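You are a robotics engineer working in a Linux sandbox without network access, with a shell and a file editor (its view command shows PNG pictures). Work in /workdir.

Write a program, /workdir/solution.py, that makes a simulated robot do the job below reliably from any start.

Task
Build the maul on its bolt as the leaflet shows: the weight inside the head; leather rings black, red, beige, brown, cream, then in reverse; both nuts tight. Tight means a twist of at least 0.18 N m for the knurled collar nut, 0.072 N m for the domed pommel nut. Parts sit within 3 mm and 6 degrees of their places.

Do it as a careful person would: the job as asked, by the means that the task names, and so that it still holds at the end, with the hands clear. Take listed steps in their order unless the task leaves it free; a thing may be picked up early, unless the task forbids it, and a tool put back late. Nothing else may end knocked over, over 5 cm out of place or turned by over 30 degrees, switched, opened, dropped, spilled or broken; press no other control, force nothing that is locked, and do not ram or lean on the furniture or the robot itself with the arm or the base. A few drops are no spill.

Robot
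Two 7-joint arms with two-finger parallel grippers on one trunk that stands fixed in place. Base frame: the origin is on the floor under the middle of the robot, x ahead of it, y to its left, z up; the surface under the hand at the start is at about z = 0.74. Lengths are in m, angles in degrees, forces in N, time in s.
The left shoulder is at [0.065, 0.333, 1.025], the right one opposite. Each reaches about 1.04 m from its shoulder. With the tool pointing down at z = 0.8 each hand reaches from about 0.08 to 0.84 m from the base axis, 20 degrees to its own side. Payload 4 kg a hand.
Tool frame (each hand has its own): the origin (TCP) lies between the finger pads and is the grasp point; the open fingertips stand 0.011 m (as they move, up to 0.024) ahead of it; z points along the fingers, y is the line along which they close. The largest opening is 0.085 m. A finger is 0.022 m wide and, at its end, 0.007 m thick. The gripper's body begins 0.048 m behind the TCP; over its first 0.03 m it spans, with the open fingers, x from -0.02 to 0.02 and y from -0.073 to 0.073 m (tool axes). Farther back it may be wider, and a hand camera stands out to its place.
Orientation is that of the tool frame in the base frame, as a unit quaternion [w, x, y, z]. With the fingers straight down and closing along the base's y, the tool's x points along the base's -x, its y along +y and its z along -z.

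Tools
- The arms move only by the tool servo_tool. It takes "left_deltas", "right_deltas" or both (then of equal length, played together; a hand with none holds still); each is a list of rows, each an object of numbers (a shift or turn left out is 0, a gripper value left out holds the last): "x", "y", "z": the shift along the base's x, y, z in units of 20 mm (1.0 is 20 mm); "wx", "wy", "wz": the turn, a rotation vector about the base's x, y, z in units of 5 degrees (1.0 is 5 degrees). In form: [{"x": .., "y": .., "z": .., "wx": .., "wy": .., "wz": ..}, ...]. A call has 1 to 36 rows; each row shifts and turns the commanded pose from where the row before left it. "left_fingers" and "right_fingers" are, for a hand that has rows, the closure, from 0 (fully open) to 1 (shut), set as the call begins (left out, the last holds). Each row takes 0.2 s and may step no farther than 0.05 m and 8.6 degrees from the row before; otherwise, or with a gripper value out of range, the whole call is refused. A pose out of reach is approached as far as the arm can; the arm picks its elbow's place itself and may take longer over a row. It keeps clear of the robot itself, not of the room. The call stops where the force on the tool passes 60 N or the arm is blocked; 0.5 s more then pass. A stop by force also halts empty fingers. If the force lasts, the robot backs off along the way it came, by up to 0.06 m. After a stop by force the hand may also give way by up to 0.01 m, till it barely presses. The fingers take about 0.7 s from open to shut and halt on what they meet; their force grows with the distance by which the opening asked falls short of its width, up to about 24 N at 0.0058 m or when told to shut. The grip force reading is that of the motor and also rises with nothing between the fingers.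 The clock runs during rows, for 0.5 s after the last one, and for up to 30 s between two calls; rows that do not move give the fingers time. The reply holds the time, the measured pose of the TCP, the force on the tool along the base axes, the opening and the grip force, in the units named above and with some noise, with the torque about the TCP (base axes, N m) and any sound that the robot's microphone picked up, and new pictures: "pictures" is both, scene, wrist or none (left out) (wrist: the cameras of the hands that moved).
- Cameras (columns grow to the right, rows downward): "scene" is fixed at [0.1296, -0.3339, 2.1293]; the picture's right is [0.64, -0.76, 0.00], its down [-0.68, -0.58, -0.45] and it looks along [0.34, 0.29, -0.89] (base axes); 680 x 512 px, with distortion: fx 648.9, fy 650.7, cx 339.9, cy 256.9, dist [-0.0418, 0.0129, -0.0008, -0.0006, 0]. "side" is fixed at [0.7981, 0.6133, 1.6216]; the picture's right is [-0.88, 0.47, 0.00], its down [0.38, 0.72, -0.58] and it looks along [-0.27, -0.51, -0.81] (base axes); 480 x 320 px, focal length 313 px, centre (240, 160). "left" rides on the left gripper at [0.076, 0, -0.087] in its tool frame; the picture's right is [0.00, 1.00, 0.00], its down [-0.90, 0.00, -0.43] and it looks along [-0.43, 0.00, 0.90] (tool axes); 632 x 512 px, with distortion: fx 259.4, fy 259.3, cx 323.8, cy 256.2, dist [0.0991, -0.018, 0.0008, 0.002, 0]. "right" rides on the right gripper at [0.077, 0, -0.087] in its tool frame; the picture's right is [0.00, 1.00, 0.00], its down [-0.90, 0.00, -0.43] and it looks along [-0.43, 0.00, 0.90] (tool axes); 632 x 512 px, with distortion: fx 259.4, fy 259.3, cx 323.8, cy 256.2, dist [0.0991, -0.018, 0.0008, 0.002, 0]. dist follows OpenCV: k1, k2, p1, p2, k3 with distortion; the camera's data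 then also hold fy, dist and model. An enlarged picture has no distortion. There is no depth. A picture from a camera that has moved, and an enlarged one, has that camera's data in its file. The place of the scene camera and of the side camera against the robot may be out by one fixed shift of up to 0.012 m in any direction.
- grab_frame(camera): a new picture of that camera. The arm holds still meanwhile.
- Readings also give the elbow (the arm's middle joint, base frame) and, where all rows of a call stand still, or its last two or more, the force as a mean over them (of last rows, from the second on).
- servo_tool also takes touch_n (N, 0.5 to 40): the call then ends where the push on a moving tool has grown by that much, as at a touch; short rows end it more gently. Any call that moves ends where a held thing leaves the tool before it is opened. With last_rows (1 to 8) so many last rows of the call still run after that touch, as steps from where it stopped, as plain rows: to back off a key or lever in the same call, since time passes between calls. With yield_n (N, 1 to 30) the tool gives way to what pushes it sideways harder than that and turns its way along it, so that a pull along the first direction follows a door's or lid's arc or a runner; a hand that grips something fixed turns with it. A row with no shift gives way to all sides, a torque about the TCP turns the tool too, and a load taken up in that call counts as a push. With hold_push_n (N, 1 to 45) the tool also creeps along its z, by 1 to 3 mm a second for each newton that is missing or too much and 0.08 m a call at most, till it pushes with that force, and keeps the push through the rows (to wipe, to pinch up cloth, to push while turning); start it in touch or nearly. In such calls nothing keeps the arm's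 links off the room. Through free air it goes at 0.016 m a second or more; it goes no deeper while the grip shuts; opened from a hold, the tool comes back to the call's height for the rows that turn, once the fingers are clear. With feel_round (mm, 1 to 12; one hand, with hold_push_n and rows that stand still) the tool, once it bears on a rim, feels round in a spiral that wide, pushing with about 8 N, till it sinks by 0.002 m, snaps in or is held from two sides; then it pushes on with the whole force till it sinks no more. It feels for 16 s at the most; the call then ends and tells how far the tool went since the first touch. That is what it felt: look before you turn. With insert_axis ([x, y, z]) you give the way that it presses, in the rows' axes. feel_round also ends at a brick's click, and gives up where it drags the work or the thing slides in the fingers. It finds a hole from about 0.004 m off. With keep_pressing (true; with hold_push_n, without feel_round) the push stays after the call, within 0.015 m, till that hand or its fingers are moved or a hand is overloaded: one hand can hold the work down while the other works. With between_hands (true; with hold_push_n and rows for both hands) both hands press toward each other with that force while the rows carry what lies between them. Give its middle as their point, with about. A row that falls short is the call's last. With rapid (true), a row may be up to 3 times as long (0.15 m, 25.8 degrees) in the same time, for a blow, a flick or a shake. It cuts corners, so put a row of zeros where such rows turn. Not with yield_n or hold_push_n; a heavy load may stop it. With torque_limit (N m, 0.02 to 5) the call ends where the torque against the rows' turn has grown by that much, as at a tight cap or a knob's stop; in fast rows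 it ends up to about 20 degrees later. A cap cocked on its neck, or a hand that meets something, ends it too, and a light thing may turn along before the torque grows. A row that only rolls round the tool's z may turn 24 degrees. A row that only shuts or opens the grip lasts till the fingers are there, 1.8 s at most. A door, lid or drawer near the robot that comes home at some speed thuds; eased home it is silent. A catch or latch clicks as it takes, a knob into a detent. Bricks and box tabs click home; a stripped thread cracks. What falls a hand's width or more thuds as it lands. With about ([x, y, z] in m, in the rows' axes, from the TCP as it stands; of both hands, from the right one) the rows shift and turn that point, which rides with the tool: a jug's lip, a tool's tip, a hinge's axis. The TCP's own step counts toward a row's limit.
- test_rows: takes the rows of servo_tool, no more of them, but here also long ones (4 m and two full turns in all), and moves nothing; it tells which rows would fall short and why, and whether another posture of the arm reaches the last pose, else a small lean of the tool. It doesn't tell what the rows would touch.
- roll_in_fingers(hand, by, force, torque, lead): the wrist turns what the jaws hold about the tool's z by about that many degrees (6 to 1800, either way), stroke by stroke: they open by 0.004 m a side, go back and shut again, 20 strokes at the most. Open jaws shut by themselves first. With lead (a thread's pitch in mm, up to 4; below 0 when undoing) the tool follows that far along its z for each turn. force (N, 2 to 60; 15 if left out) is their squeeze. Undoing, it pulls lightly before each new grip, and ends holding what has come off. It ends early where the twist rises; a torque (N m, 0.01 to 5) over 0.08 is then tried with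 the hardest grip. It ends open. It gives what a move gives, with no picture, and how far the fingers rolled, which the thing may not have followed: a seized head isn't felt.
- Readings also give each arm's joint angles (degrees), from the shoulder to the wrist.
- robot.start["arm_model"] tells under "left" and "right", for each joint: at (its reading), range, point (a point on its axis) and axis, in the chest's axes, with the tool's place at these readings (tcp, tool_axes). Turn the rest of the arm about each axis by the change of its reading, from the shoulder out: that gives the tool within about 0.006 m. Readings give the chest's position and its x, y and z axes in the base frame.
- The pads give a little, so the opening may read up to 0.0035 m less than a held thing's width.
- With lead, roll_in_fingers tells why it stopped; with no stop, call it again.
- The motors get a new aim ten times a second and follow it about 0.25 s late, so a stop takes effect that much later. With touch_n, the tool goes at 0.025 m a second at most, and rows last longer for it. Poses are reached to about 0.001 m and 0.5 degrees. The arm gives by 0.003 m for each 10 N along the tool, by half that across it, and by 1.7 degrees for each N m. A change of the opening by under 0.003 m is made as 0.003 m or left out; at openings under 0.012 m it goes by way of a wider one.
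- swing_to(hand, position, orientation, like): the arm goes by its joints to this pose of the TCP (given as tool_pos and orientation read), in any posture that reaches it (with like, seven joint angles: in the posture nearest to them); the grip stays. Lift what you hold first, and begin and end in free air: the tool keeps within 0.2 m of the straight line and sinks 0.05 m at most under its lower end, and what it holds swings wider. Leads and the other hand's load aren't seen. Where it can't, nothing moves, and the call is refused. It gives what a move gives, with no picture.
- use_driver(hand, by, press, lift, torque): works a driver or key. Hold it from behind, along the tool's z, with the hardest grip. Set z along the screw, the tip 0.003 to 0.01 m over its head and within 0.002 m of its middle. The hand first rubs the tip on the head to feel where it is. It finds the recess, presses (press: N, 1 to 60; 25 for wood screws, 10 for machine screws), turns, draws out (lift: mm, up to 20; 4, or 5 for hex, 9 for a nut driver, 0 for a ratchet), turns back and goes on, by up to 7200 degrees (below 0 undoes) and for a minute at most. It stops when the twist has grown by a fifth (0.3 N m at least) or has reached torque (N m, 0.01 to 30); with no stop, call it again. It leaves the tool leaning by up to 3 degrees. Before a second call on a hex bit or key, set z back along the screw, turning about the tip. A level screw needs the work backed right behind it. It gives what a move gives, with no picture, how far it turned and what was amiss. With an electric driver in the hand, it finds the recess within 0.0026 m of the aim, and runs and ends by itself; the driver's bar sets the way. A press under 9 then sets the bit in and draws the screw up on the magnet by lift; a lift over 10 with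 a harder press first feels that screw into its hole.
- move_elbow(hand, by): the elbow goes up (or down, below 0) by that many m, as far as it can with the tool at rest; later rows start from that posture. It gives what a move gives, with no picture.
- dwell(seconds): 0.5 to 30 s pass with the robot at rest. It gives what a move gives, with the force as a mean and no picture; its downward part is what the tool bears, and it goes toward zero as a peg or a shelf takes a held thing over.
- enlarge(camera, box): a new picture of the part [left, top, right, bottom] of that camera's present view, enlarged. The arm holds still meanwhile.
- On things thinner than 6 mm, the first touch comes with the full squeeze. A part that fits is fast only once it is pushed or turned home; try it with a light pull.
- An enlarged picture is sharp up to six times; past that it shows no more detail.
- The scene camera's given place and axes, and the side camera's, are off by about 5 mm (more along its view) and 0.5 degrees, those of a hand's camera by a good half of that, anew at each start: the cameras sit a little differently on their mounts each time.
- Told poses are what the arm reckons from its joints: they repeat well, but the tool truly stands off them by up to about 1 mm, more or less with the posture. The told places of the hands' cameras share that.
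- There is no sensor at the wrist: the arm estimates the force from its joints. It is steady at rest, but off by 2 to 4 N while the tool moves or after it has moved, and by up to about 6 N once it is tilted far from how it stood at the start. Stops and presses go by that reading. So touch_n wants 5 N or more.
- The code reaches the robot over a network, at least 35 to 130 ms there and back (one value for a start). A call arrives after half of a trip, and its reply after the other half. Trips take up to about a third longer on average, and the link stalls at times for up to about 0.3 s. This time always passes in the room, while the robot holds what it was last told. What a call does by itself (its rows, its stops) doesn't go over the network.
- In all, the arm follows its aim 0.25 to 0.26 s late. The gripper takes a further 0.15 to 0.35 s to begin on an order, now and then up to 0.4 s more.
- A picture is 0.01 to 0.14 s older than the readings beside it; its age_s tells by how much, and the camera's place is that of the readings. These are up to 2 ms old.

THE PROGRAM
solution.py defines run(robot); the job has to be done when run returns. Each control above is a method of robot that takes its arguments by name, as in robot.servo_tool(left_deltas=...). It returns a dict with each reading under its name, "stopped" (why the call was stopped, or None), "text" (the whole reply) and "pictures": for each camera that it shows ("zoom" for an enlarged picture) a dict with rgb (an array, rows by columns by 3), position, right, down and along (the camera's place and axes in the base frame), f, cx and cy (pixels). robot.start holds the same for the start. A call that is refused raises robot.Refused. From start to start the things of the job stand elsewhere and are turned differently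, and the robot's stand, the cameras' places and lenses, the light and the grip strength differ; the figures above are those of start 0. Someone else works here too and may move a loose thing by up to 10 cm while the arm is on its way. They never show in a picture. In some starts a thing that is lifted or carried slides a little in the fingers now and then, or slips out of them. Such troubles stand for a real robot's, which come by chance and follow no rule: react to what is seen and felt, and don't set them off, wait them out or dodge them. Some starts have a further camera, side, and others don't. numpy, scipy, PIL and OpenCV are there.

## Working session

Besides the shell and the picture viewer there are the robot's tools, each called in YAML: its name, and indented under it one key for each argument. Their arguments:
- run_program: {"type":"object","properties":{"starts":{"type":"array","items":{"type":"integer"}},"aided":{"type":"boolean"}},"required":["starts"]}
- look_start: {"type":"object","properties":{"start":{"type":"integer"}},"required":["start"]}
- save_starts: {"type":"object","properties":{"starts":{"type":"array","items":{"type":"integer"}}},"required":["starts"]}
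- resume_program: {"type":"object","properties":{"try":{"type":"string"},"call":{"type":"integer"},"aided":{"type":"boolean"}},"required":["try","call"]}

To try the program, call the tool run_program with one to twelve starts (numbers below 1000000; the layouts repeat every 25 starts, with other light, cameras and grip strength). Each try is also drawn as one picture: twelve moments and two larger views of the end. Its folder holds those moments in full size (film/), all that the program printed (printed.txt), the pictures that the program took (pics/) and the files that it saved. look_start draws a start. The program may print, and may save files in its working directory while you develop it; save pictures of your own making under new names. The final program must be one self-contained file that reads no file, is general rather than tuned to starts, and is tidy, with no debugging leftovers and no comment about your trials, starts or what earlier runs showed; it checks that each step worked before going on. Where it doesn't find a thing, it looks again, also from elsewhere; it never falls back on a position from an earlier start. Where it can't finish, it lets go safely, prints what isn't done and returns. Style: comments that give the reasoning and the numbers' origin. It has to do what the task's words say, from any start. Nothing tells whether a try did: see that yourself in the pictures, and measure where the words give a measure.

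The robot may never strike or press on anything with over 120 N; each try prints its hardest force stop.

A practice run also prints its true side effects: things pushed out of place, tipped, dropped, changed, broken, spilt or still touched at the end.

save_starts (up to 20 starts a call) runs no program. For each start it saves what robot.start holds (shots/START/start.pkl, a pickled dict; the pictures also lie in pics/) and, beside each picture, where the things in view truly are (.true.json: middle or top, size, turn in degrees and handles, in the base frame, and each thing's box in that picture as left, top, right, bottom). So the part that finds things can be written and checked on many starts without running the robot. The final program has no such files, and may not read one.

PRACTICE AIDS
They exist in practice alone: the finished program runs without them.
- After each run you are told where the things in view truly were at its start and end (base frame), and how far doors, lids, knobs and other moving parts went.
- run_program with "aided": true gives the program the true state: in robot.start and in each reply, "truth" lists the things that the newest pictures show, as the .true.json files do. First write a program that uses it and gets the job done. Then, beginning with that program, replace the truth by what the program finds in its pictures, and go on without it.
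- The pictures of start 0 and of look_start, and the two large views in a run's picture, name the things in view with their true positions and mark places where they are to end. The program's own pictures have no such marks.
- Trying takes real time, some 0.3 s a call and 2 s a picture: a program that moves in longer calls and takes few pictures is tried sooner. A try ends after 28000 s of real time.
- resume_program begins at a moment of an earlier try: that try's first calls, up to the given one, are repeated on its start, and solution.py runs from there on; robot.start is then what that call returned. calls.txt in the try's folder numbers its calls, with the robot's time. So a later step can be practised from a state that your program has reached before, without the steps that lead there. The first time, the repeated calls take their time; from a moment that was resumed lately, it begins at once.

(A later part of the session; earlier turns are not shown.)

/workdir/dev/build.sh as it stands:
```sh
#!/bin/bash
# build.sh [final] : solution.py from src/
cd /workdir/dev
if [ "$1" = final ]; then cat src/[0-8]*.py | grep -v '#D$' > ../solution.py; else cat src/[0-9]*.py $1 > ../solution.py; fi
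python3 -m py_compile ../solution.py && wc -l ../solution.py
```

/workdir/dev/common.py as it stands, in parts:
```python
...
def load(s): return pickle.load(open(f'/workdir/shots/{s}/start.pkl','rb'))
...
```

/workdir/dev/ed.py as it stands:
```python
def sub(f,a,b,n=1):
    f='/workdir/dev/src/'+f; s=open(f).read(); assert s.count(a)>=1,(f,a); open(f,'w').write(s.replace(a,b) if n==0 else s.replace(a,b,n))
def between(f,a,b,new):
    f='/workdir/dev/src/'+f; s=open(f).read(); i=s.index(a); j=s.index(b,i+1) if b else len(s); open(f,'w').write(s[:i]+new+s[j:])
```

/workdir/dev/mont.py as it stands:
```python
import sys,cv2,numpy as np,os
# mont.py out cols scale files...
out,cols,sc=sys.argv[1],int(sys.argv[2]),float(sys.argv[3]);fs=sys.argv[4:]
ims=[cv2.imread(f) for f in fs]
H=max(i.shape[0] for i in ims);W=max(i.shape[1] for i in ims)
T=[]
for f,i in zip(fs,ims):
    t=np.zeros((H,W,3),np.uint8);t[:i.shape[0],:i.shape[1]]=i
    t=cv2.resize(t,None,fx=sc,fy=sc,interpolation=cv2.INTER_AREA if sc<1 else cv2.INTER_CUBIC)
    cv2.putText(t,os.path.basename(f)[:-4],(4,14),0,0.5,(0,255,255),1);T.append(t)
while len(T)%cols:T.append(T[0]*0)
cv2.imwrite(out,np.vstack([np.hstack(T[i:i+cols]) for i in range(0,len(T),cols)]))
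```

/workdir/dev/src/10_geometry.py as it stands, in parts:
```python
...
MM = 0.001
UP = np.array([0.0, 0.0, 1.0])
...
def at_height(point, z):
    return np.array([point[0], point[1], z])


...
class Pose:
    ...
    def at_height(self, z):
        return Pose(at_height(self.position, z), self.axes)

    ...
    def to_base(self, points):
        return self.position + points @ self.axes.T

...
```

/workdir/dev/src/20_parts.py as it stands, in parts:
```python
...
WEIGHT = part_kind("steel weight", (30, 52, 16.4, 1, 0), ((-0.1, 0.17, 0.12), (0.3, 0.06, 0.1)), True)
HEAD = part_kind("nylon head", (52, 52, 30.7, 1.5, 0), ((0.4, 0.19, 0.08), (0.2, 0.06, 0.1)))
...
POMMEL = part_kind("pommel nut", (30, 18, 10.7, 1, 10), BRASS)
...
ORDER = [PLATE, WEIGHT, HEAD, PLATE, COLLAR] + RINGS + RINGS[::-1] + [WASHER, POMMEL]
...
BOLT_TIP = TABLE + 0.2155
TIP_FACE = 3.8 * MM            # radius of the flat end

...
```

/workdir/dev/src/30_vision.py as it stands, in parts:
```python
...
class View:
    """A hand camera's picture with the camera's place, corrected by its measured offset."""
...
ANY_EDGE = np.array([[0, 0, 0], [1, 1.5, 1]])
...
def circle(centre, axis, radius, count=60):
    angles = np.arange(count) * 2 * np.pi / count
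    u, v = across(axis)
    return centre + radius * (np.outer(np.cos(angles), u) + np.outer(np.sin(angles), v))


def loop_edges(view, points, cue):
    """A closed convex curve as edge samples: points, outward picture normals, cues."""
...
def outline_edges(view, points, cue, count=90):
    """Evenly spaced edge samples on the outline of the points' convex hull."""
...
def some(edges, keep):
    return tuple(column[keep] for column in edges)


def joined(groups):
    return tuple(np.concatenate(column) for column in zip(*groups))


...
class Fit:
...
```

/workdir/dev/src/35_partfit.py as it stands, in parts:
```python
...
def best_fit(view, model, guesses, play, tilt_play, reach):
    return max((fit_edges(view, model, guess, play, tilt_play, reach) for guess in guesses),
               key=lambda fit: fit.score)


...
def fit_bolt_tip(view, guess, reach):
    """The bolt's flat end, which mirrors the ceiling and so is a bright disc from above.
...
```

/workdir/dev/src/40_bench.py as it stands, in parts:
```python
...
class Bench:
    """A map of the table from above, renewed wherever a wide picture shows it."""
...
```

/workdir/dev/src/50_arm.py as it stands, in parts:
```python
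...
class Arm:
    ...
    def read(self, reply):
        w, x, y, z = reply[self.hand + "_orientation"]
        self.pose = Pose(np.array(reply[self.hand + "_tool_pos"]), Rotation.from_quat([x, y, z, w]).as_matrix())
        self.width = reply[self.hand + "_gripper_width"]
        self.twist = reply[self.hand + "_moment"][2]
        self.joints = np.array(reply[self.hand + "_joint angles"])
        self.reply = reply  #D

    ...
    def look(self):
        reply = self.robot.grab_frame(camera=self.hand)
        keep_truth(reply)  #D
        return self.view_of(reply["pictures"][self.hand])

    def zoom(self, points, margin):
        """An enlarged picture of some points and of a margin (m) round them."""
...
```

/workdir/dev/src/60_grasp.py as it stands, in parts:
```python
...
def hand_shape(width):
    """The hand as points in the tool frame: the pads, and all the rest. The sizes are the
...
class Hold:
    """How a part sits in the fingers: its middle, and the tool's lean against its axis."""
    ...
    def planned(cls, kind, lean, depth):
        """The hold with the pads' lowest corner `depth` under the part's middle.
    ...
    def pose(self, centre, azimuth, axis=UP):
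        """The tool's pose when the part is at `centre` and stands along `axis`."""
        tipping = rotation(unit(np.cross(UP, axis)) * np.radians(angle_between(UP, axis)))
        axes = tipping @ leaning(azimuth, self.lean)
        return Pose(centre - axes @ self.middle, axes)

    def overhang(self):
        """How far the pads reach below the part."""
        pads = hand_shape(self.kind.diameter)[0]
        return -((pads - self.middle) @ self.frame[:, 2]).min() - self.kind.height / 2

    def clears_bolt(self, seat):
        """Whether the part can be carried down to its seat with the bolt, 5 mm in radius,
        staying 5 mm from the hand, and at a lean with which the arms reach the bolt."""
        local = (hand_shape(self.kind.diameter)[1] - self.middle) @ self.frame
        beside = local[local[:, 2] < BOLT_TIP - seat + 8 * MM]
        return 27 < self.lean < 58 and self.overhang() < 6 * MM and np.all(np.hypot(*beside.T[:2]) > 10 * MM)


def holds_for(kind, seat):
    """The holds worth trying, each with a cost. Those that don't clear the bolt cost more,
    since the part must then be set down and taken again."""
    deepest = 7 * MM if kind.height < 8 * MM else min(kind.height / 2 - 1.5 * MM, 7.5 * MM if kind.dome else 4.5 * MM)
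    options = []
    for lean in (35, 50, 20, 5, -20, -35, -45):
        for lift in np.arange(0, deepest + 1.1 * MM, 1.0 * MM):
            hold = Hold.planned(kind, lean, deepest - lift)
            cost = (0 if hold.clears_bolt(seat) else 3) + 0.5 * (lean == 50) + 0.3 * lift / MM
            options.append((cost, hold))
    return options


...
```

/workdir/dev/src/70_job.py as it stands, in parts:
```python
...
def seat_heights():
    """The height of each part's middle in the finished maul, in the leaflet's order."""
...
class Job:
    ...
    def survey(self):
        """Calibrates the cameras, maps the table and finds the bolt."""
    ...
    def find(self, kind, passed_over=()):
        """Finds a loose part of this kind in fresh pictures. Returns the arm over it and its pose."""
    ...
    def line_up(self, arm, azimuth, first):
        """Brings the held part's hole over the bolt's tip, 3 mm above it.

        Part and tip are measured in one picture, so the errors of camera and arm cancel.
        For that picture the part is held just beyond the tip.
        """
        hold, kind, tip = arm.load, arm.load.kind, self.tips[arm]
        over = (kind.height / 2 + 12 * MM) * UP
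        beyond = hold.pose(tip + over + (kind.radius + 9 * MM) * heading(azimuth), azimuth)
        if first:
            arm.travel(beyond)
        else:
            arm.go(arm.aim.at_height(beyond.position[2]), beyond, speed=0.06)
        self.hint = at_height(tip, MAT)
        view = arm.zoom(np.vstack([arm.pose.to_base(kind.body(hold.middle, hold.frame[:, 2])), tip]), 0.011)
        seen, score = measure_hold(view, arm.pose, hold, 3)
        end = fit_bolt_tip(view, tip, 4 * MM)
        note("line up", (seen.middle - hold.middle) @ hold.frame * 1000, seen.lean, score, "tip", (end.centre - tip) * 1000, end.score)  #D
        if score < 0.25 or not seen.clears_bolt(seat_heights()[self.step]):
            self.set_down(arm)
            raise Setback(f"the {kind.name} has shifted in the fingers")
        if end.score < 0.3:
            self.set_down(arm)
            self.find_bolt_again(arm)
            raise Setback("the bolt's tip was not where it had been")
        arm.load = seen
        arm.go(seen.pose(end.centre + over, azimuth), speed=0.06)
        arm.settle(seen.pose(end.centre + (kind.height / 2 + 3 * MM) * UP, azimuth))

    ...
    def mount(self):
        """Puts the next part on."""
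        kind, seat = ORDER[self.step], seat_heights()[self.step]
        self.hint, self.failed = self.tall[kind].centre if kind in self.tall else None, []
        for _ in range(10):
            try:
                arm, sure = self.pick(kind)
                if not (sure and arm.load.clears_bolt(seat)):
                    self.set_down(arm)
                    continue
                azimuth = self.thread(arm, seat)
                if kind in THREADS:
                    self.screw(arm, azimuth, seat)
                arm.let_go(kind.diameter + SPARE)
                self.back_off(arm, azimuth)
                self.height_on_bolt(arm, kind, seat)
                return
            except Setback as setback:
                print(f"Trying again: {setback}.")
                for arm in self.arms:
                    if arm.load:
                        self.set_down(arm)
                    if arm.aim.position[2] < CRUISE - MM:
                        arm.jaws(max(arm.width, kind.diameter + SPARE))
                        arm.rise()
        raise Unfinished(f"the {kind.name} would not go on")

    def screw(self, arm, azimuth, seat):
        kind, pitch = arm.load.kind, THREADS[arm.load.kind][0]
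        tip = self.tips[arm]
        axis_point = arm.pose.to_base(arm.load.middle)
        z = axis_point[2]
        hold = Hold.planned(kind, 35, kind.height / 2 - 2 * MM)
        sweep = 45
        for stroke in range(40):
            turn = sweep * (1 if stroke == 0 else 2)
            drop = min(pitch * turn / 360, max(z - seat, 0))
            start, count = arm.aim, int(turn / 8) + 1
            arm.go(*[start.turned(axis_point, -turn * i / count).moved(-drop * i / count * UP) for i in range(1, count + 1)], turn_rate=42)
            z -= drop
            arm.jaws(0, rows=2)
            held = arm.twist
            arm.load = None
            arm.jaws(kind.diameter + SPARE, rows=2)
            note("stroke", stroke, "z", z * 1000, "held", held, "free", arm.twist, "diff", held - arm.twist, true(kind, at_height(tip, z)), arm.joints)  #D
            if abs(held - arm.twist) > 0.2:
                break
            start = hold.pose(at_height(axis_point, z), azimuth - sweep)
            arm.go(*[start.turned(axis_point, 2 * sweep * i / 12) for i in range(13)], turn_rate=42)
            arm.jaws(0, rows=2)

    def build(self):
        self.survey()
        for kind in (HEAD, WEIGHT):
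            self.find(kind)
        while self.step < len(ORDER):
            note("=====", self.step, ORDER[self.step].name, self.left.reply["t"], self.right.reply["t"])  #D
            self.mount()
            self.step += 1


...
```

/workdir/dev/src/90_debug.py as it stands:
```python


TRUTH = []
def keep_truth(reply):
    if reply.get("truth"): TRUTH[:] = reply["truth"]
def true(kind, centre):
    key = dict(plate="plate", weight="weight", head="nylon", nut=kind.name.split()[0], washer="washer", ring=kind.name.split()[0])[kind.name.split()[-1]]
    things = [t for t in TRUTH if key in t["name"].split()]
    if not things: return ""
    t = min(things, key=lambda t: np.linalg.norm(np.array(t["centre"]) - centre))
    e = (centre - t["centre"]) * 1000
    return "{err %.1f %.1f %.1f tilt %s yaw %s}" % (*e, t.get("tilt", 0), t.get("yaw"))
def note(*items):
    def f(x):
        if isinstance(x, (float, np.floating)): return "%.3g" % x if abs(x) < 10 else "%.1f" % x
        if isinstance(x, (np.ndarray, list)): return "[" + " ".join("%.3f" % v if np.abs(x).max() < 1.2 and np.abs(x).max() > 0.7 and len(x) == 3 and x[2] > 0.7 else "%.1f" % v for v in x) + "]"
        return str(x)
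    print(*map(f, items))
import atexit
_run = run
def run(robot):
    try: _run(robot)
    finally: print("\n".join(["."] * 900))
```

```bash
cd /workdir/dev && python3 - <<'E'
from ed import *
between('90_debug.py','    print(*map(f, items))',None,'''    with open("log.txt", "a") as out: _print(*map(f, items), file=out)
import builtins
_print = builtins.print
def print(text):
    note(text)
    if not text.startswith("Trying"): _print(text[:150])
''')
E
cd ..; grep -v '^\.$' runs/018_start7/printed.txt | grep -v lowered | sed -n 10,62p | cut -c1-170; echo; grep -v '^\.$' runs/018_start6/printed.txt | sed -n '/===== 4/,$p' | head -64 | cut -c1-190
```

```text
identify nylon head [746.2 344.6 774.1] 0 0.675 {err -0.8 -0.4 0.1 tilt 0 yaw 14.0}
identify steel weight [732.1 129.7 774.0] 0 0.767 {err -0.9 -0.3 0.0 tilt 0 yaw -136.0}
===== 0 brass plate 59.2 44.6
identify brass plate [713.9 244.6 758.9] 0 0.668 {err -1.1 -0.4 -0.1 tilt 0 yaw -90.0}
closer [714.0 244.0 758.8] 0 0.885 {err -1.0 -1.0 -0.2 tilt 0 yaw -90.0}
grasp left az 0 lean 50 roll 1.39e-17 overhang 4
in hand [0.9 0.0 -0.1] 49.4 0.846 w 0.0475 {err -0.6 -1.1 0.0 tilt 0 yaw -90.0}
line up [-0.0 0.0 -0.0] 49.9 0.799 tip [0.5 0.1 -0.0] 0.98
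on bolt [-0.2 -0.3 -0.5] 0.59 {err -0.6 -0.3 -0.5 tilt 0 yaw -129.0}
===== 1 steel weight 105.1 44.6
identify steel weight [731.9 129.5 774.0] 0 0.748 {err -1.1 -0.5 0.0 tilt 0 yaw -136.0}
closer [732.2 129.1 773.9] 0 0.765 {err -0.8 -0.9 -0.1 tilt 0 yaw -136.0}
grasp left az 0 lean 50 roll 0 overhang -21.5
in hand [0.7 -0.0 0.5] 49.7 0.8 w 0.0295 {err -0.4 -0.7 -0.3 tilt 0 yaw -136.0}
line up [-0.0 0.0 0.0] 49.7 0.845 tip [-0.2 -0.2 -0.0] 0.976
on bolt [-0.1 -0.4 -0.3] 0.585 {err -0.5 -0.4 -0.3 tilt 0 yaw -166.0}
===== 2 nylon head 154.1 44.6
identify nylon head [746.0 344.6 774.1] 0 0.665 {err -1.0 -0.4 0.1 tilt 0 yaw 14.0}
closer [746.3 344.1 774.2] 0 0.696 {err -0.7 -0.9 0.2 tilt 0 yaw 14.0}
grasp left az 0 lean 50 roll -8.67e-19 overhang -21.5
in hand [1.0 0.0 0.3] 49.7 0.685 w 0.0515 {err -0.8 -1.3 0.3 tilt 0 yaw 14.0}
line up [-0.0 0.0 0.0] 49.8 0.745 tip [0.3 -0.1 -0.0] 0.97
on bolt [-0.2 0.3 -0.3] 0.7 {err -0.6 -0.7 -0.3 tilt 0 yaw -34.0}
===== 3 brass plate 206.2 44.6
identify brass plate [624.0 324.5 758.9] 0 0.661 {err -1.0 -0.5 -0.1 tilt 0 yaw -90.0}
closer [624.5 324.1 758.9] 0 0.878 {err -0.5 -0.9 -0.1 tilt 0 yaw -90.0}
grasp left az 0 lean 50 roll 0 overhang 4
in hand [0.6 -0.0 0.6] 49.4 0.899 w 0.0479 {err -0.6 -0.6 0.2 tilt 0 yaw -90.0}
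line up [-0.0 0.0 0.0] 50.0 0.828 tip [0.2 0.0 -0.0] 0.98
on bolt [0.6 0.6 -0.3] 0.603 {err -0.8 -0.4 -0.3 tilt 0 yaw -134.0}
===== 4 collar nut 256.9 44.6
identify collar nut [681.9 -354.6 748.4] 8.41 0.345 {err 73.9 -570.6 -5.6 tilt 0 yaw -126.0}
identify collar nut [680.8 -217.8 750.9] 19.6 0.349 {err 72.8 -433.8 -3.1 tilt 0 yaw -126.0}
identify collar nut [650.8 -151.9 749.2] 9.38 0.379 {err 42.8 -367.9 -4.8 tilt 0 yaw -126.0}
identify collar nut [607.1 215.4 754.0] 0 0.692 {err -0.9 -0.6 -0.0 tilt 0 yaw -126.0}
closer [606.9 215.0 754.2] 0 0.846 {err -1.1 -1.0 0.2 tilt 0 yaw -126.0}
grasp left az 0 lean 35 roll -1.39e-17 overhang -1.5
in hand [1.1 -0.0 0.1] 35.1 0.803 w 0.0317 {err -0.6 -1.0 -0.3 tilt 0 yaw -126.0}
set down at [0.492 0.026 0.746] lean 35.1
identify collar nut [681.9 -354.3 748.5] 7.86 0.372 {err 189.9 -380.3 2.5 tilt 0 yaw -164.0}
identify collar nut [680.2 -217.4 750.8] 19.4 0.341 {err 188.2 -243.4 4.8 tilt 0 yaw -164.0}
identify collar nut [650.7 -152.0 749.1] 9.32 0.373 {err 158.7 -178.0 3.1 tilt 0 yaw -164.0}
identify collar nut [650.6 -152.0 749.2] 9.84 0.377 {err 158.6 -178.0 3.2 tilt 0 yaw -164.0}
posture [20.1 2.5 -15.1 109.0 0.5 43.8 0.3] [34.7 1.8 -0.0 109.6 -0.7 43.6 1.4]
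identify collar nut [720.1 240.7 756.2] 89.3 0.407 {err 228.1 214.7 10.2 tilt 0 yaw -164.0}
identify collar nut [626.4 317.9 756.1] 88.7 0.413 {err 134.4 291.9 10.1 tilt 0 yaw -164.0}
identify collar nut [491.3 26.1 746.0] 0 0.712 {err -0.7 0.1 -0.0 tilt 0 yaw -164.0}
closer [491.1 25.7 746.4] 0 0.823 {err -0.9 -0.3 0.4 tilt 0 yaw -164.0}
grasp left az -15.0 lean 35 roll 2.78e-17 overhang -1.5
in hand [-0.061 -0.005 0.708] 35.2 0.768 w 0.0317 {err -1.0 -1.0 -0.1 tilt 0 yaw -165.0}
set down at [0.560 0.224 0.754] lean 35.2
identify collar nut [619.5 316.7 756.6] 81.7 0.387 {err 59.5 92.7 2.6 tilt 0 yaw -127.0}
identify collar nut [560.0 224.0 756.9] 10.6 0.755 {err -0.0 0.0 2.9 tilt 0 yaw -127.0}

===== 4 collar nut 245.2 42.1
identify collar nut [663.9 -262.2 746.0] 0 0.315 {err 80.9 -487.2 -8.0 tilt 0 yaw -84.0}
identify collar nut [623.8 -177.8 746.0] 0 0.302 {err 40.8 -402.8 -8.0 tilt 0 yaw -84.0}
identify collar nut [719.0 -381.3 746.0] 0 0.307 {err 136.0 -606.3 -8.0 tilt 0 yaw -84.0}
identify collar nut [626.7 317.7 756.3] 83.8 0.359 {err 43.7 92.7 2.3 tilt 0 yaw -84.0}
identify collar nut [583.5 225.3 756.7] 9.66 0.801 {err 0.5 0.3 2.7 tilt 0 yaw -84.0}
closer [583.6 226.3 754.4] 0 0.835 {err 0.6 1.3 0.4 tilt 0 yaw -84.0}
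grasp left az 0 lean 50 roll 1.39e-17 overhang -1.5
in hand [0.7 -0.0 0.1] 50.1 0.785 w 0.0319 {err 0.8 2.1 0.6 tilt 0 yaw -84.0}
line up [0.0 0.0 -0.0] 50.1 0.809 tip [0.4 0.4 -0.0] 0.976
  lowered 956.5 short -0.51 F [0.9 0.4 0.7] {err -15.5 18.3 -17.0 tilt 0 yaw -119.0}
  lowered 849.0 short -0.0502 F [2.2 0.0 -0.1] {err -16.3 18.5 -124.1 tilt 0 yaw -119.0}
  lowered 845.0 short 1.48 F [0.7 -0.2 2.7] {err -16.4 17.8 -126.5 tilt 0 yaw -119.0}
stroke 0 z 846.2 held -0.31 free -0.14 diff -0.17 {err -16.5 17.9 -126.8 tilt 0 yaw -119.0} [-11.6 64.1 -45.0 74.7 -15.1 43.0 93.2]
stroke 1 z 845.7 held -0.14 free -0.08 diff -0.06 {err -16.5 17.9 -127.3 tilt 0 yaw -119.0} [1.0 55.8 -32.4 69.9 -9.2 48.5 79.6]
stroke 2 z 845.2 held -0.19 free -0.01 diff -0.18 {err -16.5 17.9 -127.8 tilt 0 yaw -119.0} [0.6 56.1 -32.8 69.6 -9.3 48.9 79.4]
stroke 3 z 844.7 held -0.06 free -0.19 diff 0.13 {err -16.5 17.9 -128.3 tilt 0 yaw -119.0} [1.0 55.8 -32.1 70.0 -9.8 48.5 79.6]
stroke 4 z 844.2 held -0.14 free -0.26 diff 0.12 {err -16.5 17.9 -128.8 tilt 0 yaw -119.0} [1.3 55.8 -31.5 69.7 -10.6 49.0 80.3]
stroke 5 z 843.7 held -0.18 free -0.18 diff 0 {err -16.5 17.9 -129.3 tilt 0 yaw -119.0} [1.2 55.6 -31.3 70.1 -11.1 48.4 80.8]
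stroke 6 z 843.2 held -0.16 free -0.1 diff -0.06 {err -16.5 17.9 -129.8 tilt 0 yaw -119.0} [1.8 55.5 -30.5 69.4 -11.3 49.4 80.6]
stroke 7 z 842.7 held -0.25 free -0.16 diff -0.09 {err -16.5 17.9 -130.3 tilt 0 yaw -119.0} [1.6 55.3 -30.4 70.3 -12.2 48.4 81.5]
stroke 8 z 842.2 held -0.21 free -0.2 diff -0.01 {err -16.5 17.9 -130.8 tilt 0 yaw -119.0} [1.7 55.3 -30.2 70.1 -12.0 48.7 81.3]
stroke 9 z 841.7 held -0.09 free -0.07 diff -0.02 {err -16.5 17.9 -131.3 tilt 0 yaw -119.0} [2.5 55.2 -28.9 69.6 -13.2 49.4 81.8]
stroke 10 z 841.2 held -0.2 free -0.17 diff -0.03 {err -16.5 17.9 -131.8 tilt 0 yaw -119.0} [2.5 55.1 -29.0 69.7 -13.0 49.4 81.7]
stroke 11 z 840.7 held -0.33 free -0.2 diff -0.13 {err -16.5 17.9 -132.3 tilt 0 yaw -119.0} [2.4 55.1 -28.6 70.0 -14.0 49.1 82.3]
stroke 12 z 840.2 held -0.06 free -0.04 diff -0.02 {err -16.5 17.9 -132.8 tilt 0 yaw -119.0} [2.9 54.8 -27.5 70.1 -15.1 49.1 83.4]
stroke 13 z 839.7 held -0.27 free -0.29 diff 0.02 {err -16.5 17.9 -133.3 tilt 0 yaw -119.0} [3.4 54.4 -26.8 70.3 -15.7 48.9 83.5]
stroke 14 z 839.2 held -0.09 free -0.11 diff 0.02 {err -16.5 17.9 -133.8 tilt 0 yaw -119.0} [3.4 54.1 -26.3 70.0 -16.5 49.7 83.9]
stroke 15 z 838.7 held -0.11 free -0.1 diff -0.01 {err -16.5 17.9 -134.3 tilt 0 yaw -119.0} [3.6 54.4 -25.9 70.2 -17.0 49.3 84.5]
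stroke 16 z 838.2 held -0.11 free -0.23 diff 0.12 {err -16.5 17.9 -134.8 tilt 0 yaw -119.0} [4.2 54.1 -24.8 70.2 -18.0 49.5 85.2]
stroke 17 z 837.7 held -0.07 free -0.21 diff 0.14 {err -16.5 17.9 -135.3 tilt 0 yaw -119.0} [3.6 53.9 -25.4 70.2 -17.8 49.7 84.7]
stroke 18 z 837.2 held -0.04 free -0.08 diff 0.04 {err -16.5 17.9 -135.8 tilt 0 yaw -119.0} [3.5 53.8 -25.6 70.3 -17.7 49.6 84.4]
stroke 19 z 836.7 held -0.1 free -0.13 diff 0.03 {err -16.5 17.9 -136.3 tilt 0 yaw -119.0} [3.8 54.0 -25.7 70.1 -17.1 49.6 84.2]
stroke 20 z 836.2 held -0.05 free -0.17 diff 0.12 {err -16.5 17.9 -136.8 tilt 0 yaw -119.0} [3.3 54.0 -25.9 70.2 -17.3 49.5 84.2]
stroke 21 z 835.7 held 0.03 free -0.05 diff 0.08 {err -16.5 17.9 -137.3 tilt 0 yaw -119.0} [3.7 54.0 -25.4 70.0 -17.5 49.9 84.7]
stroke 22 z 835.2 held -0.15 free -0.22 diff 0.07 {err -16.5 17.9 -137.8 tilt 0 yaw -119.0} [3.7 53.8 -25.1 70.4 -18.2 49.5 85.0]
stroke 23 z 834.7 held -0.12 free -0.18 diff 0.06 {err -16.5 17.9 -138.3 tilt 0 yaw -119.0} [3.9 54.0 -25.3 69.9 -17.3 49.9 84.3]
stroke 24 z 834.2 held -0.03 free -0.14 diff 0.11 {err -16.5 17.9 -138.8 tilt 0 yaw -119.0} [3.4 54.0 -25.7 69.9 -17.4 50.1 84.7]
stroke 25 z 834.0 held -0.09 free -0.16 diff 0.07 {err -16.5 17.9 -139.0 tilt 0 yaw -119.0} [4.1 53.9 -24.8 70.1 -18.3 49.7 85.1]
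stroke 26 z 834.0 held 0 free -0.11 diff 0.11 {err -16.5 17.9 -139.0 tilt 0 yaw -119.0} [4.4 53.7 -24.2 70.0 -18.4 50.0 84.9]
stroke 27 z 834.0 held -0.07 free -0.17 diff 0.1 {err -16.5 17.9 -139.0 tilt 0 yaw -119.0} [4.5 53.5 -23.9 70.3 -19.2 49.7 85.4]
stroke 28 z 834.0 held -0.15 free -0.18 diff 0.03 {err -16.5 17.9 -139.0 tilt 0 yaw -119.0} [3.9 53.9 -25.3 70.2 -17.3 49.5 84.1]
stroke 29 z 834.0 held -0.11 free -0.2 diff 0.09 {err -16.5 17.9 -139.0 tilt 0 yaw -119.0} [3.8 53.8 -24.8 70.2 -18.5 49.8 85.1]
stroke 30 z 834.0 held -0.04 free -0.11 diff 0.07 {err -16.5 17.9 -139.0 tilt 0 yaw -119.0} [4.2 53.7 -24.6 70.1 -18.3 49.8 84.9]
stroke 31 z 834.0 held 0.02 free -0.11 diff 0.13 {err -16.5 17.9 -139.0 tilt 0 yaw -119.0} [4.1 53.7 -24.4 70.3 -18.8 49.7 85.5]
stroke 32 z 834.0 held -0.08 free -0.12 diff 0.04 {err -16.5 17.9 -139.0 tilt 0 yaw -119.0} [4.2 53.7 -24.3 70.1 -18.7 50.0 85.2]
stroke 33 z 834.0 held -0.01 free -0.15 diff 0.14 {err -16.5 17.9 -139.0 tilt 0 yaw -119.0} [4.3 53.7 -24.0 70.1 -19.2 50.0 85.9]
stroke 34 z 834.0 held -0.07 free -0.19 diff 0.12 {err -16.5 17.9 -139.0 tilt 0 yaw -119.0} [3.7 53.9 -25.6 70.2 -17.2 49.4 84.1]
stroke 35 z 834.0 held 0.05 free -0.04 diff 0.09 {err -16.5 17.9 -139.0 tilt 0 yaw -119.0} [3.8 53.8 -25.2 70.4 -17.7 49.3 84.5]
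stroke 36 z 834.0 held -0.19 free -0.25 diff 0.06 {err -16.5 17.9 -139.0 tilt 0 yaw -119.0} [3.9 53.9 -25.0 70.1 -17.9 49.7 84.7]
stroke 37 z 834.0 held -0.04 free -0.12 diff 0.08 {err -16.5 17.9 -139.0 tilt 0 yaw -119.0} [4.1 53.7 -24.4 70.3 -18.8 49.7 85.4]
stroke 38 z 834.0 held -0.11 free -0.18 diff 0.07 {err -16.5 17.9 -139.0 tilt 0 yaw -119.0} [4.4 53.7 -23.8 70.2 -19.1 49.9 85.6]
stroke 39 z 834.0 held -0.09 free -0.15 diff 0.06 {err -16.5 17.9 -139.0 tilt 0 yaw -119.0} [3.0 54.3 -27.1 70.1 -15.6 49.4 83.3]
on bolt [-0.1 0.7 3.8] 0.622 {err -0.6 1.6 0.8 tilt 0 yaw 140.0}
===== 5 black ring 726.4 258.9
identify black ring [413.9 -359.2 745.0] 0 0.756 {err 1.9 2.8 -0.0 tilt 0 yaw 12.0}
closer [412.0 -360.6 745.1] 0 0.882 {err 0.0 1.4 0.1 tilt 0 yaw 12.0}
grasp right az 60.0 lean 35 roll 0 overhang -1.5
in hand [-1.2 -0.0 0.3] 35.1 0.841 w 0.0276 {err -0.5 1.3 -0.2 tilt 0 yaw 12.0}
line up [0.0 0.0 0.0] 35.0 0.815 tip [3.1 0.2 -0.0] 0.21
set down at [0.532 -0.196 0.753] lean 35.1
tip [625.7 -17.6 955.5] 0.97
tip [626.0 -18.0 955.5] 0.952
tip [625.7 -18.1 955.5] 0.976
```

```bash
cd /workdir && grep -n enlarge runs/018_start6/calls.txt | sed -n 30,46p | tr '\n' ';'; ls runs/018_start6/pics | grep png | sed -n 50,80p | tr '\n' ' '
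```

```text
161:161 245.2 s enlarge;166:166 253.1 s enlarge;167:167 253.7 s enlarge;170:170 256.5 s enlarge;175:175 262.2 s enlarge;176:176 262.8 s enlarge;180:180 270.6 s enlarge;186:186 278.4 s enlarge;190:190 287.1 s enlarge;399:399 726.4 s enlarge;404:404 733.9 s enlarge;408:408 744.9 s enlarge;414:414 752.4 s enlarge;418:418 762.3 s enlarge;433:433 783.0 s enlarge;435:435 784.2 s enlarge;443:443 794.8 s enlarge;197_zoom.png 198_zoom.png 200_right.png 201_zoom.png 205_left.png 206_zoom.png 207_zoom.png 212_zoom.png 218_zoom.png 223_zoom.png 449_zoom.png 454_right.png 455_zoom.png 459_zoom.png 465_zoom.png 469_zoom.png 480_right.png 482_right.png 485_zoom.png 487_zoom.png 492_left.png 495_zoom.png 497_zoom.png 502_right.png 503_zoom.png 507_zoom.png 514_zoom.png 518_zoom.png 528_right.png 530_right.png 533_zoom.png 
```

```bash
cd /workdir && P=runs/018_start6/pics; python3 dev/mont.py view/m.png 3 0.7 $P/223_zoom.png $P/449_zoom.png $P/469_zoom.png $P/518_zoom.png $P/485_zoom.png $P/465_zoom.png
```

```text
(no output)
```

View /workdir/view/m.png

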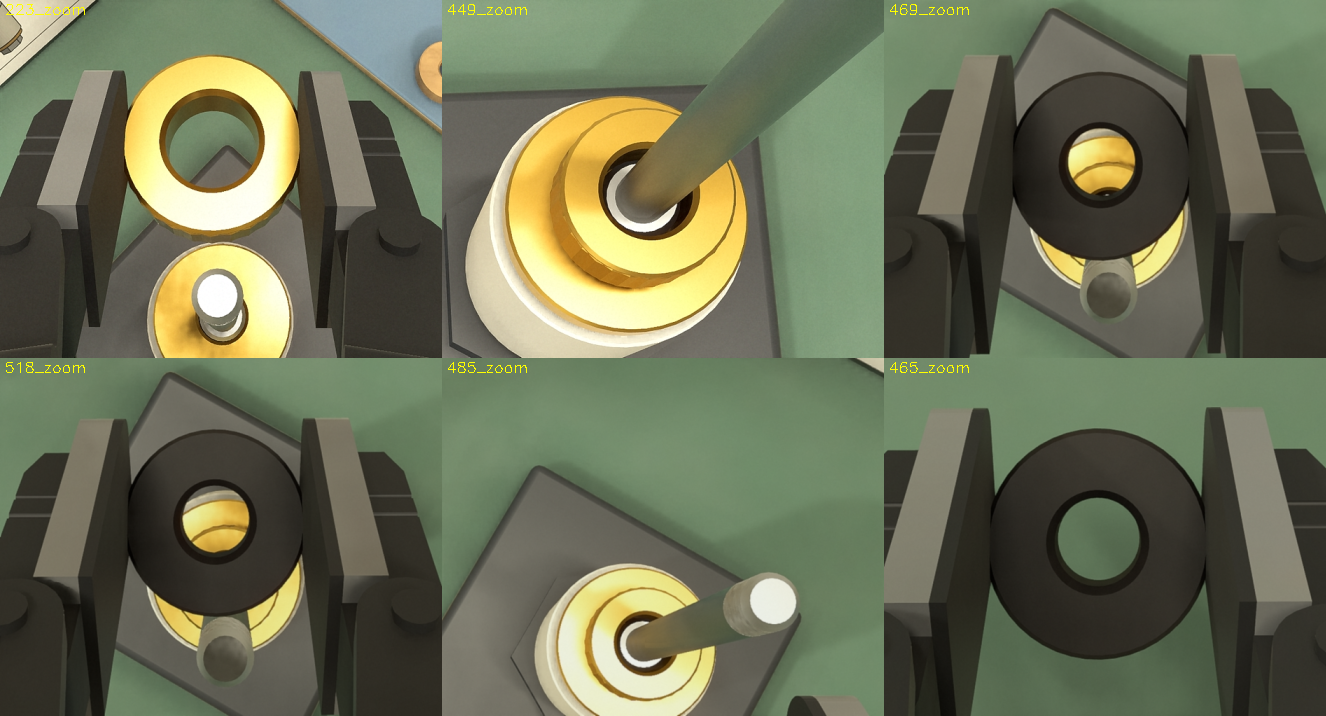

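```bash
cd /workdir/dev && cat lib.py && cat >> src/35_partfit.py <<'E'


def refit_bolt_tip(view, guess):
    """The bolt's end near a known place, by its edges alone: with a hand above it, it is dark."""
    def model(centre, axis):
        face = circle(centre, UP, TIP_FACE)
        shank = [circle(centre - depth * UP, UP, SHANK) for depth in (SHANK - TIP_FACE, 6 * MM)]
        outline = outline_edges(view, np.vstack([face] + shank), ANY_EDGE, 60)
        return joined([loop_edges(view, face, ANY_EDGE), some(outline, outline[0][:, 2] > centre[2] - 5.5 * MM)])

    guesses = [Fit(point, UP) for point in np.vstack([guess, circle(guess, UP, 1.3 * MM, 6)])]
    return best_fit(view, model, guesses, [0.002, 0.002, 1e-5], 0.01, 0.5 * MM)
E
python3 - <<'E'
from ed import *
sub('20_parts.py','TIP_FACE = 3.8 * MM            # radius of the flat end','SHANK = 5 * MM                  # radius of the thin part\nTIP_FACE = 3.8 * MM             # radius of its flat end')
sub('70_job.py','end = fit_bolt_tip(view, tip, 4 * MM)','end = refit_bolt_tip(view, tip)')
E
cat > t15.py <<'E'
import sys,json,glob
from lib import *
from PIL import Image
def pic(f):
    d=json.load(open(f[:-4]+'.json')); d['rgb']=np.array(Image.open(f).convert('RGB')); return d
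print({k:v for k,v in json.load(open('../runs/018_start6/pics/469_zoom.json')).items()})
for n,off,tip in [(223,[1.65,1.5,-.5],[625.6,-18.8]),(469,[.9,.2,-1.05],[625.8,-17.6]),(518,[.9,.2,-1.05],[625.8,-17.6]),(485,[.9,.2,-1.05],[625.8,-17.6])]:
    v=View(pic(f'../runs/018_start6/pics/{n}_zoom.png'),np.array(off)*MM)
    g=np.array(tip+[955.5])*MM
    for d in ([0,0,0],[1.5,1,0],[-1,-1.5,0],[8,0,0],[0,9,0],[-10,4,0]):
        f=refit_bolt_tip(v,g+np.array(d)*MM); print(n,d,np.round((f.centre-g)*1000,2),round(f.score,2))
E
OMP_NUM_THREADS=1 python3 t15.py
```

```text
import glob
exec(''.join(open(f).read() for f in sorted(glob.glob('/workdir/dev/src/[0-9]*.py'))),globals())Traceback (most recent call last):
  File "/workdir/dev/t15.py", line 6, in <module>
    print({k:v for k,v in json.load(open('../runs/018_start6/pics/469_zoom.json')).items()})
    ~~~~~^^^^^^^^^^^^^^^^^^^^^^^^^^^^^^^^^^^^^^^^^^^^^^^^^^^^^^^^^^^^^^^^^^^^^^^^^^^^^^^^^^^
  File "<string>", line 1424, in print
AttributeError: 'dict' object has no attribute 'startswith'
```

```bash
cd /workdir/dev && cat > lib.py <<'E'
import glob,json
exec(''.join(open(f).read() for f in sorted(glob.glob('/workdir/dev/src/[0-8]*.py'))),globals())
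def note(*a): pass
def pic(f):
    from PIL import Image
    d=json.load(open(f[:-4]+'.json')); d['rgb']=np.array(Image.open(f).convert('RGB')); return d
E
OMP_NUM_THREADS=1 python3 t15.py
```

```text
{'position': [0.652, -0.0026, 1.1091], 'right': [0.4879, -0.8729, 0.001], 'down': [-0.86, -0.481, -0.1707], 'along': [0.1494, 0.0824, -0.9854], 'f': 1222.9, 'cx': 327.1, 'cy': -42.2, 'age_s': 0.024}
223 [0, 0, 0] [ 0.34  0.11 -0.  ] 0.94
223 [1.5, 1, 0] [0.34 0.11 0.  ] 0.94
223 [-1, -1.5, 0] [ 0.34  0.11 -0.  ] 0.94
223 [8, 0, 0] [ 6.63 -1.05 -0.  ] 0.23
223 [0, 9, 0] [1.74 8.77 0.  ] 0.24
223 [-10, 4, 0] [-8.69  4.21  0.  ] 0.11
469 [0, 0, 0] [-0.07  0.03 -0.  ] 0.77
469 [1.5, 1, 0] [-0.07  0.03 -0.  ] 0.77
469 [-1, -1.5, 0] [-0.07  0.03 -0.  ] 0.77
469 [8, 0, 0] [ 8.33 -1.67  0.  ] 0.2
469 [0, 9, 0] [ 2.24  9.29 -0.  ] 0.22
469 [-10, 4, 0] [-10.7    4.86   0.  ] 0.08
518 [0, 0, 0] [ 0.08 -0.02 -0.  ] 0.75
518 [1.5, 1, 0] [ 0.08 -0.02 -0.  ] 0.75
518 [-1, -1.5, 0] [ 0.08 -0.02 -0.  ] 0.75
518 [8, 0, 0] [ 8.46 -1.64  0.  ] 0.21
518 [0, 9, 0] [2.6  9.32 0.  ] 0.23
518 [-10, 4, 0] [-10.31   2.66  -0.  ] 0.08
485 [0, 0, 0] [-0.03 -0.   -0.  ] 0.87
485 [1.5, 1, 0] [-0.03 -0.   -0.  ] 0.87
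485 [-1, -1.5, 0] [-0.03 -0.   -0.  ] 0.87
485 [8, 0, 0] [ 7.48 -0.65  0.  ] 0.06
485 [0, 9, 0] [-2.29  9.88 -0.  ] 0.13
485 [-10, 4, 0] [-11.3    3.42   0.  ] 0.1
```

```bash
cd /workdir/dev && cat > t16.py <<'E'
from lib import *
for k,seat in zip(ORDER,seat_heights()):
    out=[]
    for lean in (35,42,50):
        h=[h for c,h in holds_for(k,seat) if h.lean==35][0]
        deepest = 7 * MM if k.height < 8 * MM else min(k.height / 2 - 1.5 * MM, 7.5 * MM if k.dome else 4.5 * MM)
        h=Hold.planned(k,lean,deepest)
        local=(hand_shape(k.diameter)[1]-h.middle)@h.frame
        b=local[local[:,2]<BOLT_TIP-seat+8*MM]
        d=np.hypot(*b.T[:2]); i=d.argmin()
        out.append((lean,round(d.min()*1000,1),round(b[i,2]*1000)))
    print(k.name,round(seat,3),out)
E
python3 t16.py
```

```text
brass plate 0.767 [(35, np.float64(0.6), 163), (42, np.float64(0.6), 139), (50, np.float64(20.9), 138)]
steel weight 0.796 [(35, np.float64(0.6), 140), (42, np.float64(2.2), 143), (50, np.float64(22.0), 19)]
nylon head 0.796 [(35, np.float64(0.2), 165), (42, np.float64(0.1), 141), (50, np.float64(20.3), 140)]
brass plate 0.825 [(35, np.float64(0.7), 136), (42, np.float64(6.0), 134), (50, np.float64(20.9), 138)]
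collar nut 0.834 [(35, np.float64(16.6), 72), (42, np.float64(18.4), 128), (50, np.float64(23.0), 19)]
black ring 0.845 [(35, np.float64(15.4), 48), (42, np.float64(18.8), 47), (50, np.float64(21.0), 20)]
red ring 0.855 [(35, np.float64(16.0), 48), (42, np.float64(19.3), 47), (50, np.float64(21.7), 20)]
beige ring 0.865 [(35, np.float64(16.6), 73), (42, np.float64(19.9), 47), (50, np.float64(22.5), 20)]
brown ring 0.875 [(35, np.float64(16.5), 73), (42, np.float64(20.7), 47), (50, np.float64(23.5), 20)]
cream ring 0.885 [(35, np.float64(16.5), 73), (42, np.float64(21.1), 47), (50, np.float64(24.0), 20)]
cream ring 0.895 [(35, np.float64(18.1), 48), (42, np.float64(21.1), 47), (50, np.float64(24.0), 20)]
brown ring 0.905 [(35, np.float64(17.6), 48), (42, np.float64(20.7), 47), (50, np.float64(23.5), 20)]
beige ring 0.915 [(35, np.float64(16.7), 48), (42, np.float64(19.9), 47), (50, np.float64(22.5), 20)]
red ring 0.925 [(35, np.float64(21.7), 27), (42, np.float64(21.7), 23), (50, np.float64(21.7), 20)]
black ring 0.935 [(35, np.float64(21.0), 27), (42, np.float64(21.0), 23), (50, np.float64(21.0), 20)]
butt washer 0.943 [(35, np.float64(22.0), 16), (42, np.float64(22.0), 20), (50, np.float64(22.0), 16)]
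pommel nut 0.954 [(35, np.float64(22.1), 9), (42, np.float64(22.4), 9), (50, np.float64(22.9), 8)]
```

```bash
cd /workdir/dev && python3 - <<'E'
from ed import *
between('60_grasp.py','    def clears_bolt','def holds_for','''    def clears_bolt(self, seat, gap=4 * MM):
        """Whether the part can be carried down to its seat with a gap between bolt and hand,
        and at a lean with which the arms reach the bolt."""
        local = (hand_shape(self.kind.diameter)[1] - self.middle) @ self.frame
        beside = local[local[:, 2] < BOLT_TIP - seat + 1.5 * gap]
        upright_will_do = self.kind is POMMEL and abs(self.lean) < 8
        return ((upright_will_do or 27 < self.lean < 58) and self.overhang() < 6 * MM
                and np.all(np.hypot(*beside.T[:2]) > SHANK + gap))


''')
sub('60_grasp.py','hold.clears_bolt(seat) else','hold.clears_bolt(seat, 9 * MM) else')
sub('60_grasp.py','(35, 50, 20, 5, -20','(35, 50, 20, 0, -20')
sub('70_job.py','end.score < 0.3','end.score < 0.45')
sub('70_job.py','''                    self.screw(arm''','''                    checkpoint(self, "screw", arm.hand, azimuth)  #D
                    self.screw(arm''')
sub('70_job.py','''            self.mount()
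''','''            checkpoint(self, "step")  #D
            self.mount()
''')
sub('70_job.py','''        self.survey()
        for kind in (HEAD, WEIGHT):
            self.find(kind)
''','''        if not self.tips:  #D
          pass  #D
        self.survey()
        for kind in (HEAD, WEIGHT):
            self.find(kind)
        self.assemble()

    def assemble(self):
''')
sub('70_job.py','''        if not self.tips:  #D
          pass  #D
''','')
E
cat >> src/90_debug.py <<'E'

import pickle, io, zlib
KINDS = {k.name: k for k in ORDER}
class _P(pickle.Pickler):
    def persistent_id(self, o):
        if isinstance(o, Kind): return ("kind", o.name)
        if o is self.robot: return ("robot",)
        if isinstance(o, type) and o.__name__ in ("Job","Arm","Bench","Chain","View","Pose","Fit","Hold"): return ("class", o.__name__)
class _U(pickle.Unpickler):
    def persistent_load(self, p):
        return KINDS[p[1]] if p[0] == "kind" else self.robot if p[0] == "robot" else globals()[p[1]]
def checkpoint(job, tag, *extra):
    t = max(a.reply["t"] for a in job.arms)
    for a in job.arms: a.reply = {k: v for k, v in a.reply.items() if k != "pictures"}
    b = job.bench; keep = b.points, b.colour, b.slant
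    b.points, b.colour, b.slant = None, b.colour.astype(np.float16), b.slant.astype(np.float16)
    wide = job.wide.rgb; job.wide.rgb = None
    f = io.BytesIO(); p = _P(f); p.robot = job.robot; p.dump((job, extra))
    b.points, b.colour, b.slant = keep; job.wide.rgb = wide
    open(f"ck_{job.step:02d}_{tag}.bin", "wb").write(zlib.compress(f.getvalue(), 1))
    note("checkpoint", job.step, tag, "t", t)
def restore(robot, blob):
    u = _U(io.BytesIO(zlib.decompress(blob))); u.robot = robot
    job, extra = u.load()
    b = job.bench; b.points = Bench().points; b.colour = b.colour.astype(float); b.slant = b.slant.astype(float)
    return job, extra
E
python3 - <<'E'
from ed import *
sub('50_arm.py','''        keep_truth(reply)  #D
''','''        keep_truth(reply); self.reply = reply  #D
''',0)
sub('70_job.py','''            note("stroke", stroke''','''            arm.zoom(at_height(tip, z), 0.03)  #D
            note("stroke", stroke''')
sub('70_job.py',', true(kind, at_height(tip, z)), arm.joints)',', true(kind, at_height(tip, z)), arm.pose.to_base(hold.middle)*1000, arm.reply[arm.hand + "_wrist_force"])')
sub('70_job.py','range(40):\n            turn','range(32):\n            turn')
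E
./build.sh
```

```text
1458 ../solution.py
```

run_program:
  starts: [6]
  aided: true

```text
start 6: the program crashed; ended at 54 s after 46 calls; force stops 0; side effects: none; picture: runs/019_start6/film.png
truly, at the start (base frame, m): brass head plate middle [0.625, 0.325, 0.759], turned -90.0 degrees; nylon head middle [0.715, 0.325, 0.774], turned -90.0 degrees; brass head plate middle [0.715, 0.245, 0.759], turned -90.0 degrees; steel weight middle [0.57, 0.155, 0.774], turned 65.0 degrees; black leather ring middle [0.412, -0.362, 0.745], turned 12.0 degrees; red leather ring middle [0.371, 0.161, 0.745], turned 148.0 degrees; beige leather ring middle [0.622, -0.181, 0.753], turned 38.0 degrees; brown leather ring middle [0.668, 0.122, 0.753], turned 146.0 degrees; cream leather ring middle [0.684, -0.321, 0.753], turned 71.0 degrees; cream leather ring middle [0.536, 0.281, 0.753], turned -135.0 degrees; brown leather ring middle [0.519, -0.309, 0.753], turned -102.0 degrees; beige leather ring middle [0.717, -0.384, 0.753], turned -121.0 degrees; red leather ring middle [0.541, -0.374, 0.753], turned -20.0 degrees; black leather ring middle [0.353, 0.272, 0.745], turned 118.0 degrees; butt washer middle [0.629, -0.362, 0.758], turned -89.0 degrees; knurled collar nut middle [0.583, 0.225, 0.754], turned -84.0 degrees
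truly, at the end (base frame, m): brass head plate middle [0.625, 0.325, 0.759], turned -90.0 degrees; nylon head middle [0.715, 0.325, 0.774], turned -90.0 degrees; brass head plate middle [0.715, 0.245, 0.759], turned -90.0 degrees; steel weight middle [0.57, 0.155, 0.774], turned 65.0 degrees; black leather ring middle [0.412, -0.362, 0.745], turned 12.0 degrees; red leather ring middle [0.371, 0.161, 0.745], turned 148.0 degrees; beige leather ring middle [0.622, -0.181, 0.753], turned 38.0 degrees; brown leather ring middle [0.668, 0.122, 0.753], turned 146.0 degrees; cream leather ring middle [0.684, -0.321, 0.753], turned 71.0 degrees; cream leather ring middle [0.536, 0.281, 0.753], turned -135.0 degrees; brown leather ring middle [0.519, -0.309, 0.753], turned -102.0 degrees; beige leather ring middle [0.717, -0.384, 0.753], turned -121.0 degrees; red leather ring middle [0.541, -0.374, 0.753], turned -20.0 degrees; black leather ring middle [0.353, 0.272, 0.745], turned 118.0 degrees; butt washer middle [0.629, -0.362, 0.758], turned -89.0 degrees; knurled collar nut middle [0.583, 0.225, 0.754], turned -84.0 degrees
Traceback (most recent call last):
  File "solution.py", line 1404, in run
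    job.build()
    ~~~~~~~~~^^
  File "solution.py", line 1391, in build
    self.assemble()
    ~~~~~~~~~~~~~^^
  File "solution.py", line 1395, in assemble
    note("=====", self.step, ORDER[self.step].name, self.left.reply["t"], self.right.reply["t"])  #D
                                                    ~~~~~~~~~~~~~~~^^^^^
KeyError: 't'
```

```bash
cd /workdir/dev && python3 - <<'E'
from ed import *
sub('50_arm.py','; self.reply = reply  #D','  #D',0)
E
./build.sh
```

```text
1458 ../solution.py
```

run_program:
  starts: [6]
  aided: true

```text
start 6: the program ran to its end; ended at 1529 s after 965 calls; force stops 0; side effects: none; picture: runs/020_start6/film.png
truly, at the start (base frame, m): brass head plate middle [0.625, 0.325, 0.759], turned -90.0 degrees; nylon head middle [0.715, 0.325, 0.774], turned -90.0 degrees; brass head plate middle [0.715, 0.245, 0.759], turned -90.0 degrees; steel weight middle [0.57, 0.155, 0.774], turned 65.0 degrees; black leather ring middle [0.412, -0.362, 0.745], turned 12.0 degrees; red leather ring middle [0.371, 0.161, 0.745], turned 148.0 degrees; beige leather ring middle [0.622, -0.181, 0.753], turned 38.0 degrees; brown leather ring middle [0.668, 0.122, 0.753], turned 146.0 degrees; cream leather ring middle [0.684, -0.321, 0.753], turned 71.0 degrees; cream leather ring middle [0.536, 0.281, 0.753], turned -135.0 degrees; brown leather ring middle [0.519, -0.309, 0.753], turned -102.0 degrees; beige leather ring middle [0.717, -0.384, 0.753], turned -121.0 degrees; red leather ring middle [0.541, -0.374, 0.753], turned -20.0 degrees; black leather ring middle [0.353, 0.272, 0.745], turned 118.0 degrees; butt washer middle [0.629, -0.362, 0.758], turned -89.0 degrees; knurled collar nut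 middle [0.583, 0.225, 0.754], turned -84.0 degrees
truly, at the end (base frame, m): brass head plate middle [0.625, -0.02, 0.767], turned -133.0 degrees; nylon head middle [0.626, -0.02, 0.796], turned -132.0 degrees; brass head plate middle [0.625, -0.02, 0.825], turned -124.0 degrees; steel weight middle [0.625, -0.02, 0.796], turned 39.0 degrees; black leather ring middle [0.412, -0.362, 0.745], turned 12.0 degrees; red leather ring middle [0.371, 0.161, 0.745], turned 148.0 degrees; beige leather ring middle [0.622, -0.181, 0.753], turned 38.0 degrees; brown leather ring middle [0.668, 0.122, 0.753], turned 146.0 degrees; cream leather ring middle [0.684, -0.321, 0.753], turned 71.0 degrees; cream leather ring middle [0.536, 0.281, 0.753], turned -135.0 degrees; brown leather ring middle [0.519, -0.309, 0.753], turned -102.0 degrees; beige leather ring middle [0.717, -0.384, 0.753], turned -121.0 degrees; red leather ring middle [0.541, -0.374, 0.753], turned -20.0 degrees; black leather ring middle [0.498, 0.078, 0.745], turned 177.0 degrees; butt washer middle [0.629, -0.362, 0.758], turned -89.0 degrees; knurled collar nut middle [0.625, -0.02, 0.837], turned 109.0 degrees
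Stopped: the black ring would not go on. Not on the bolt: black ring, red ring, beige ring, brown ring, cream ring, cream ring, brown ring, beige ring
```

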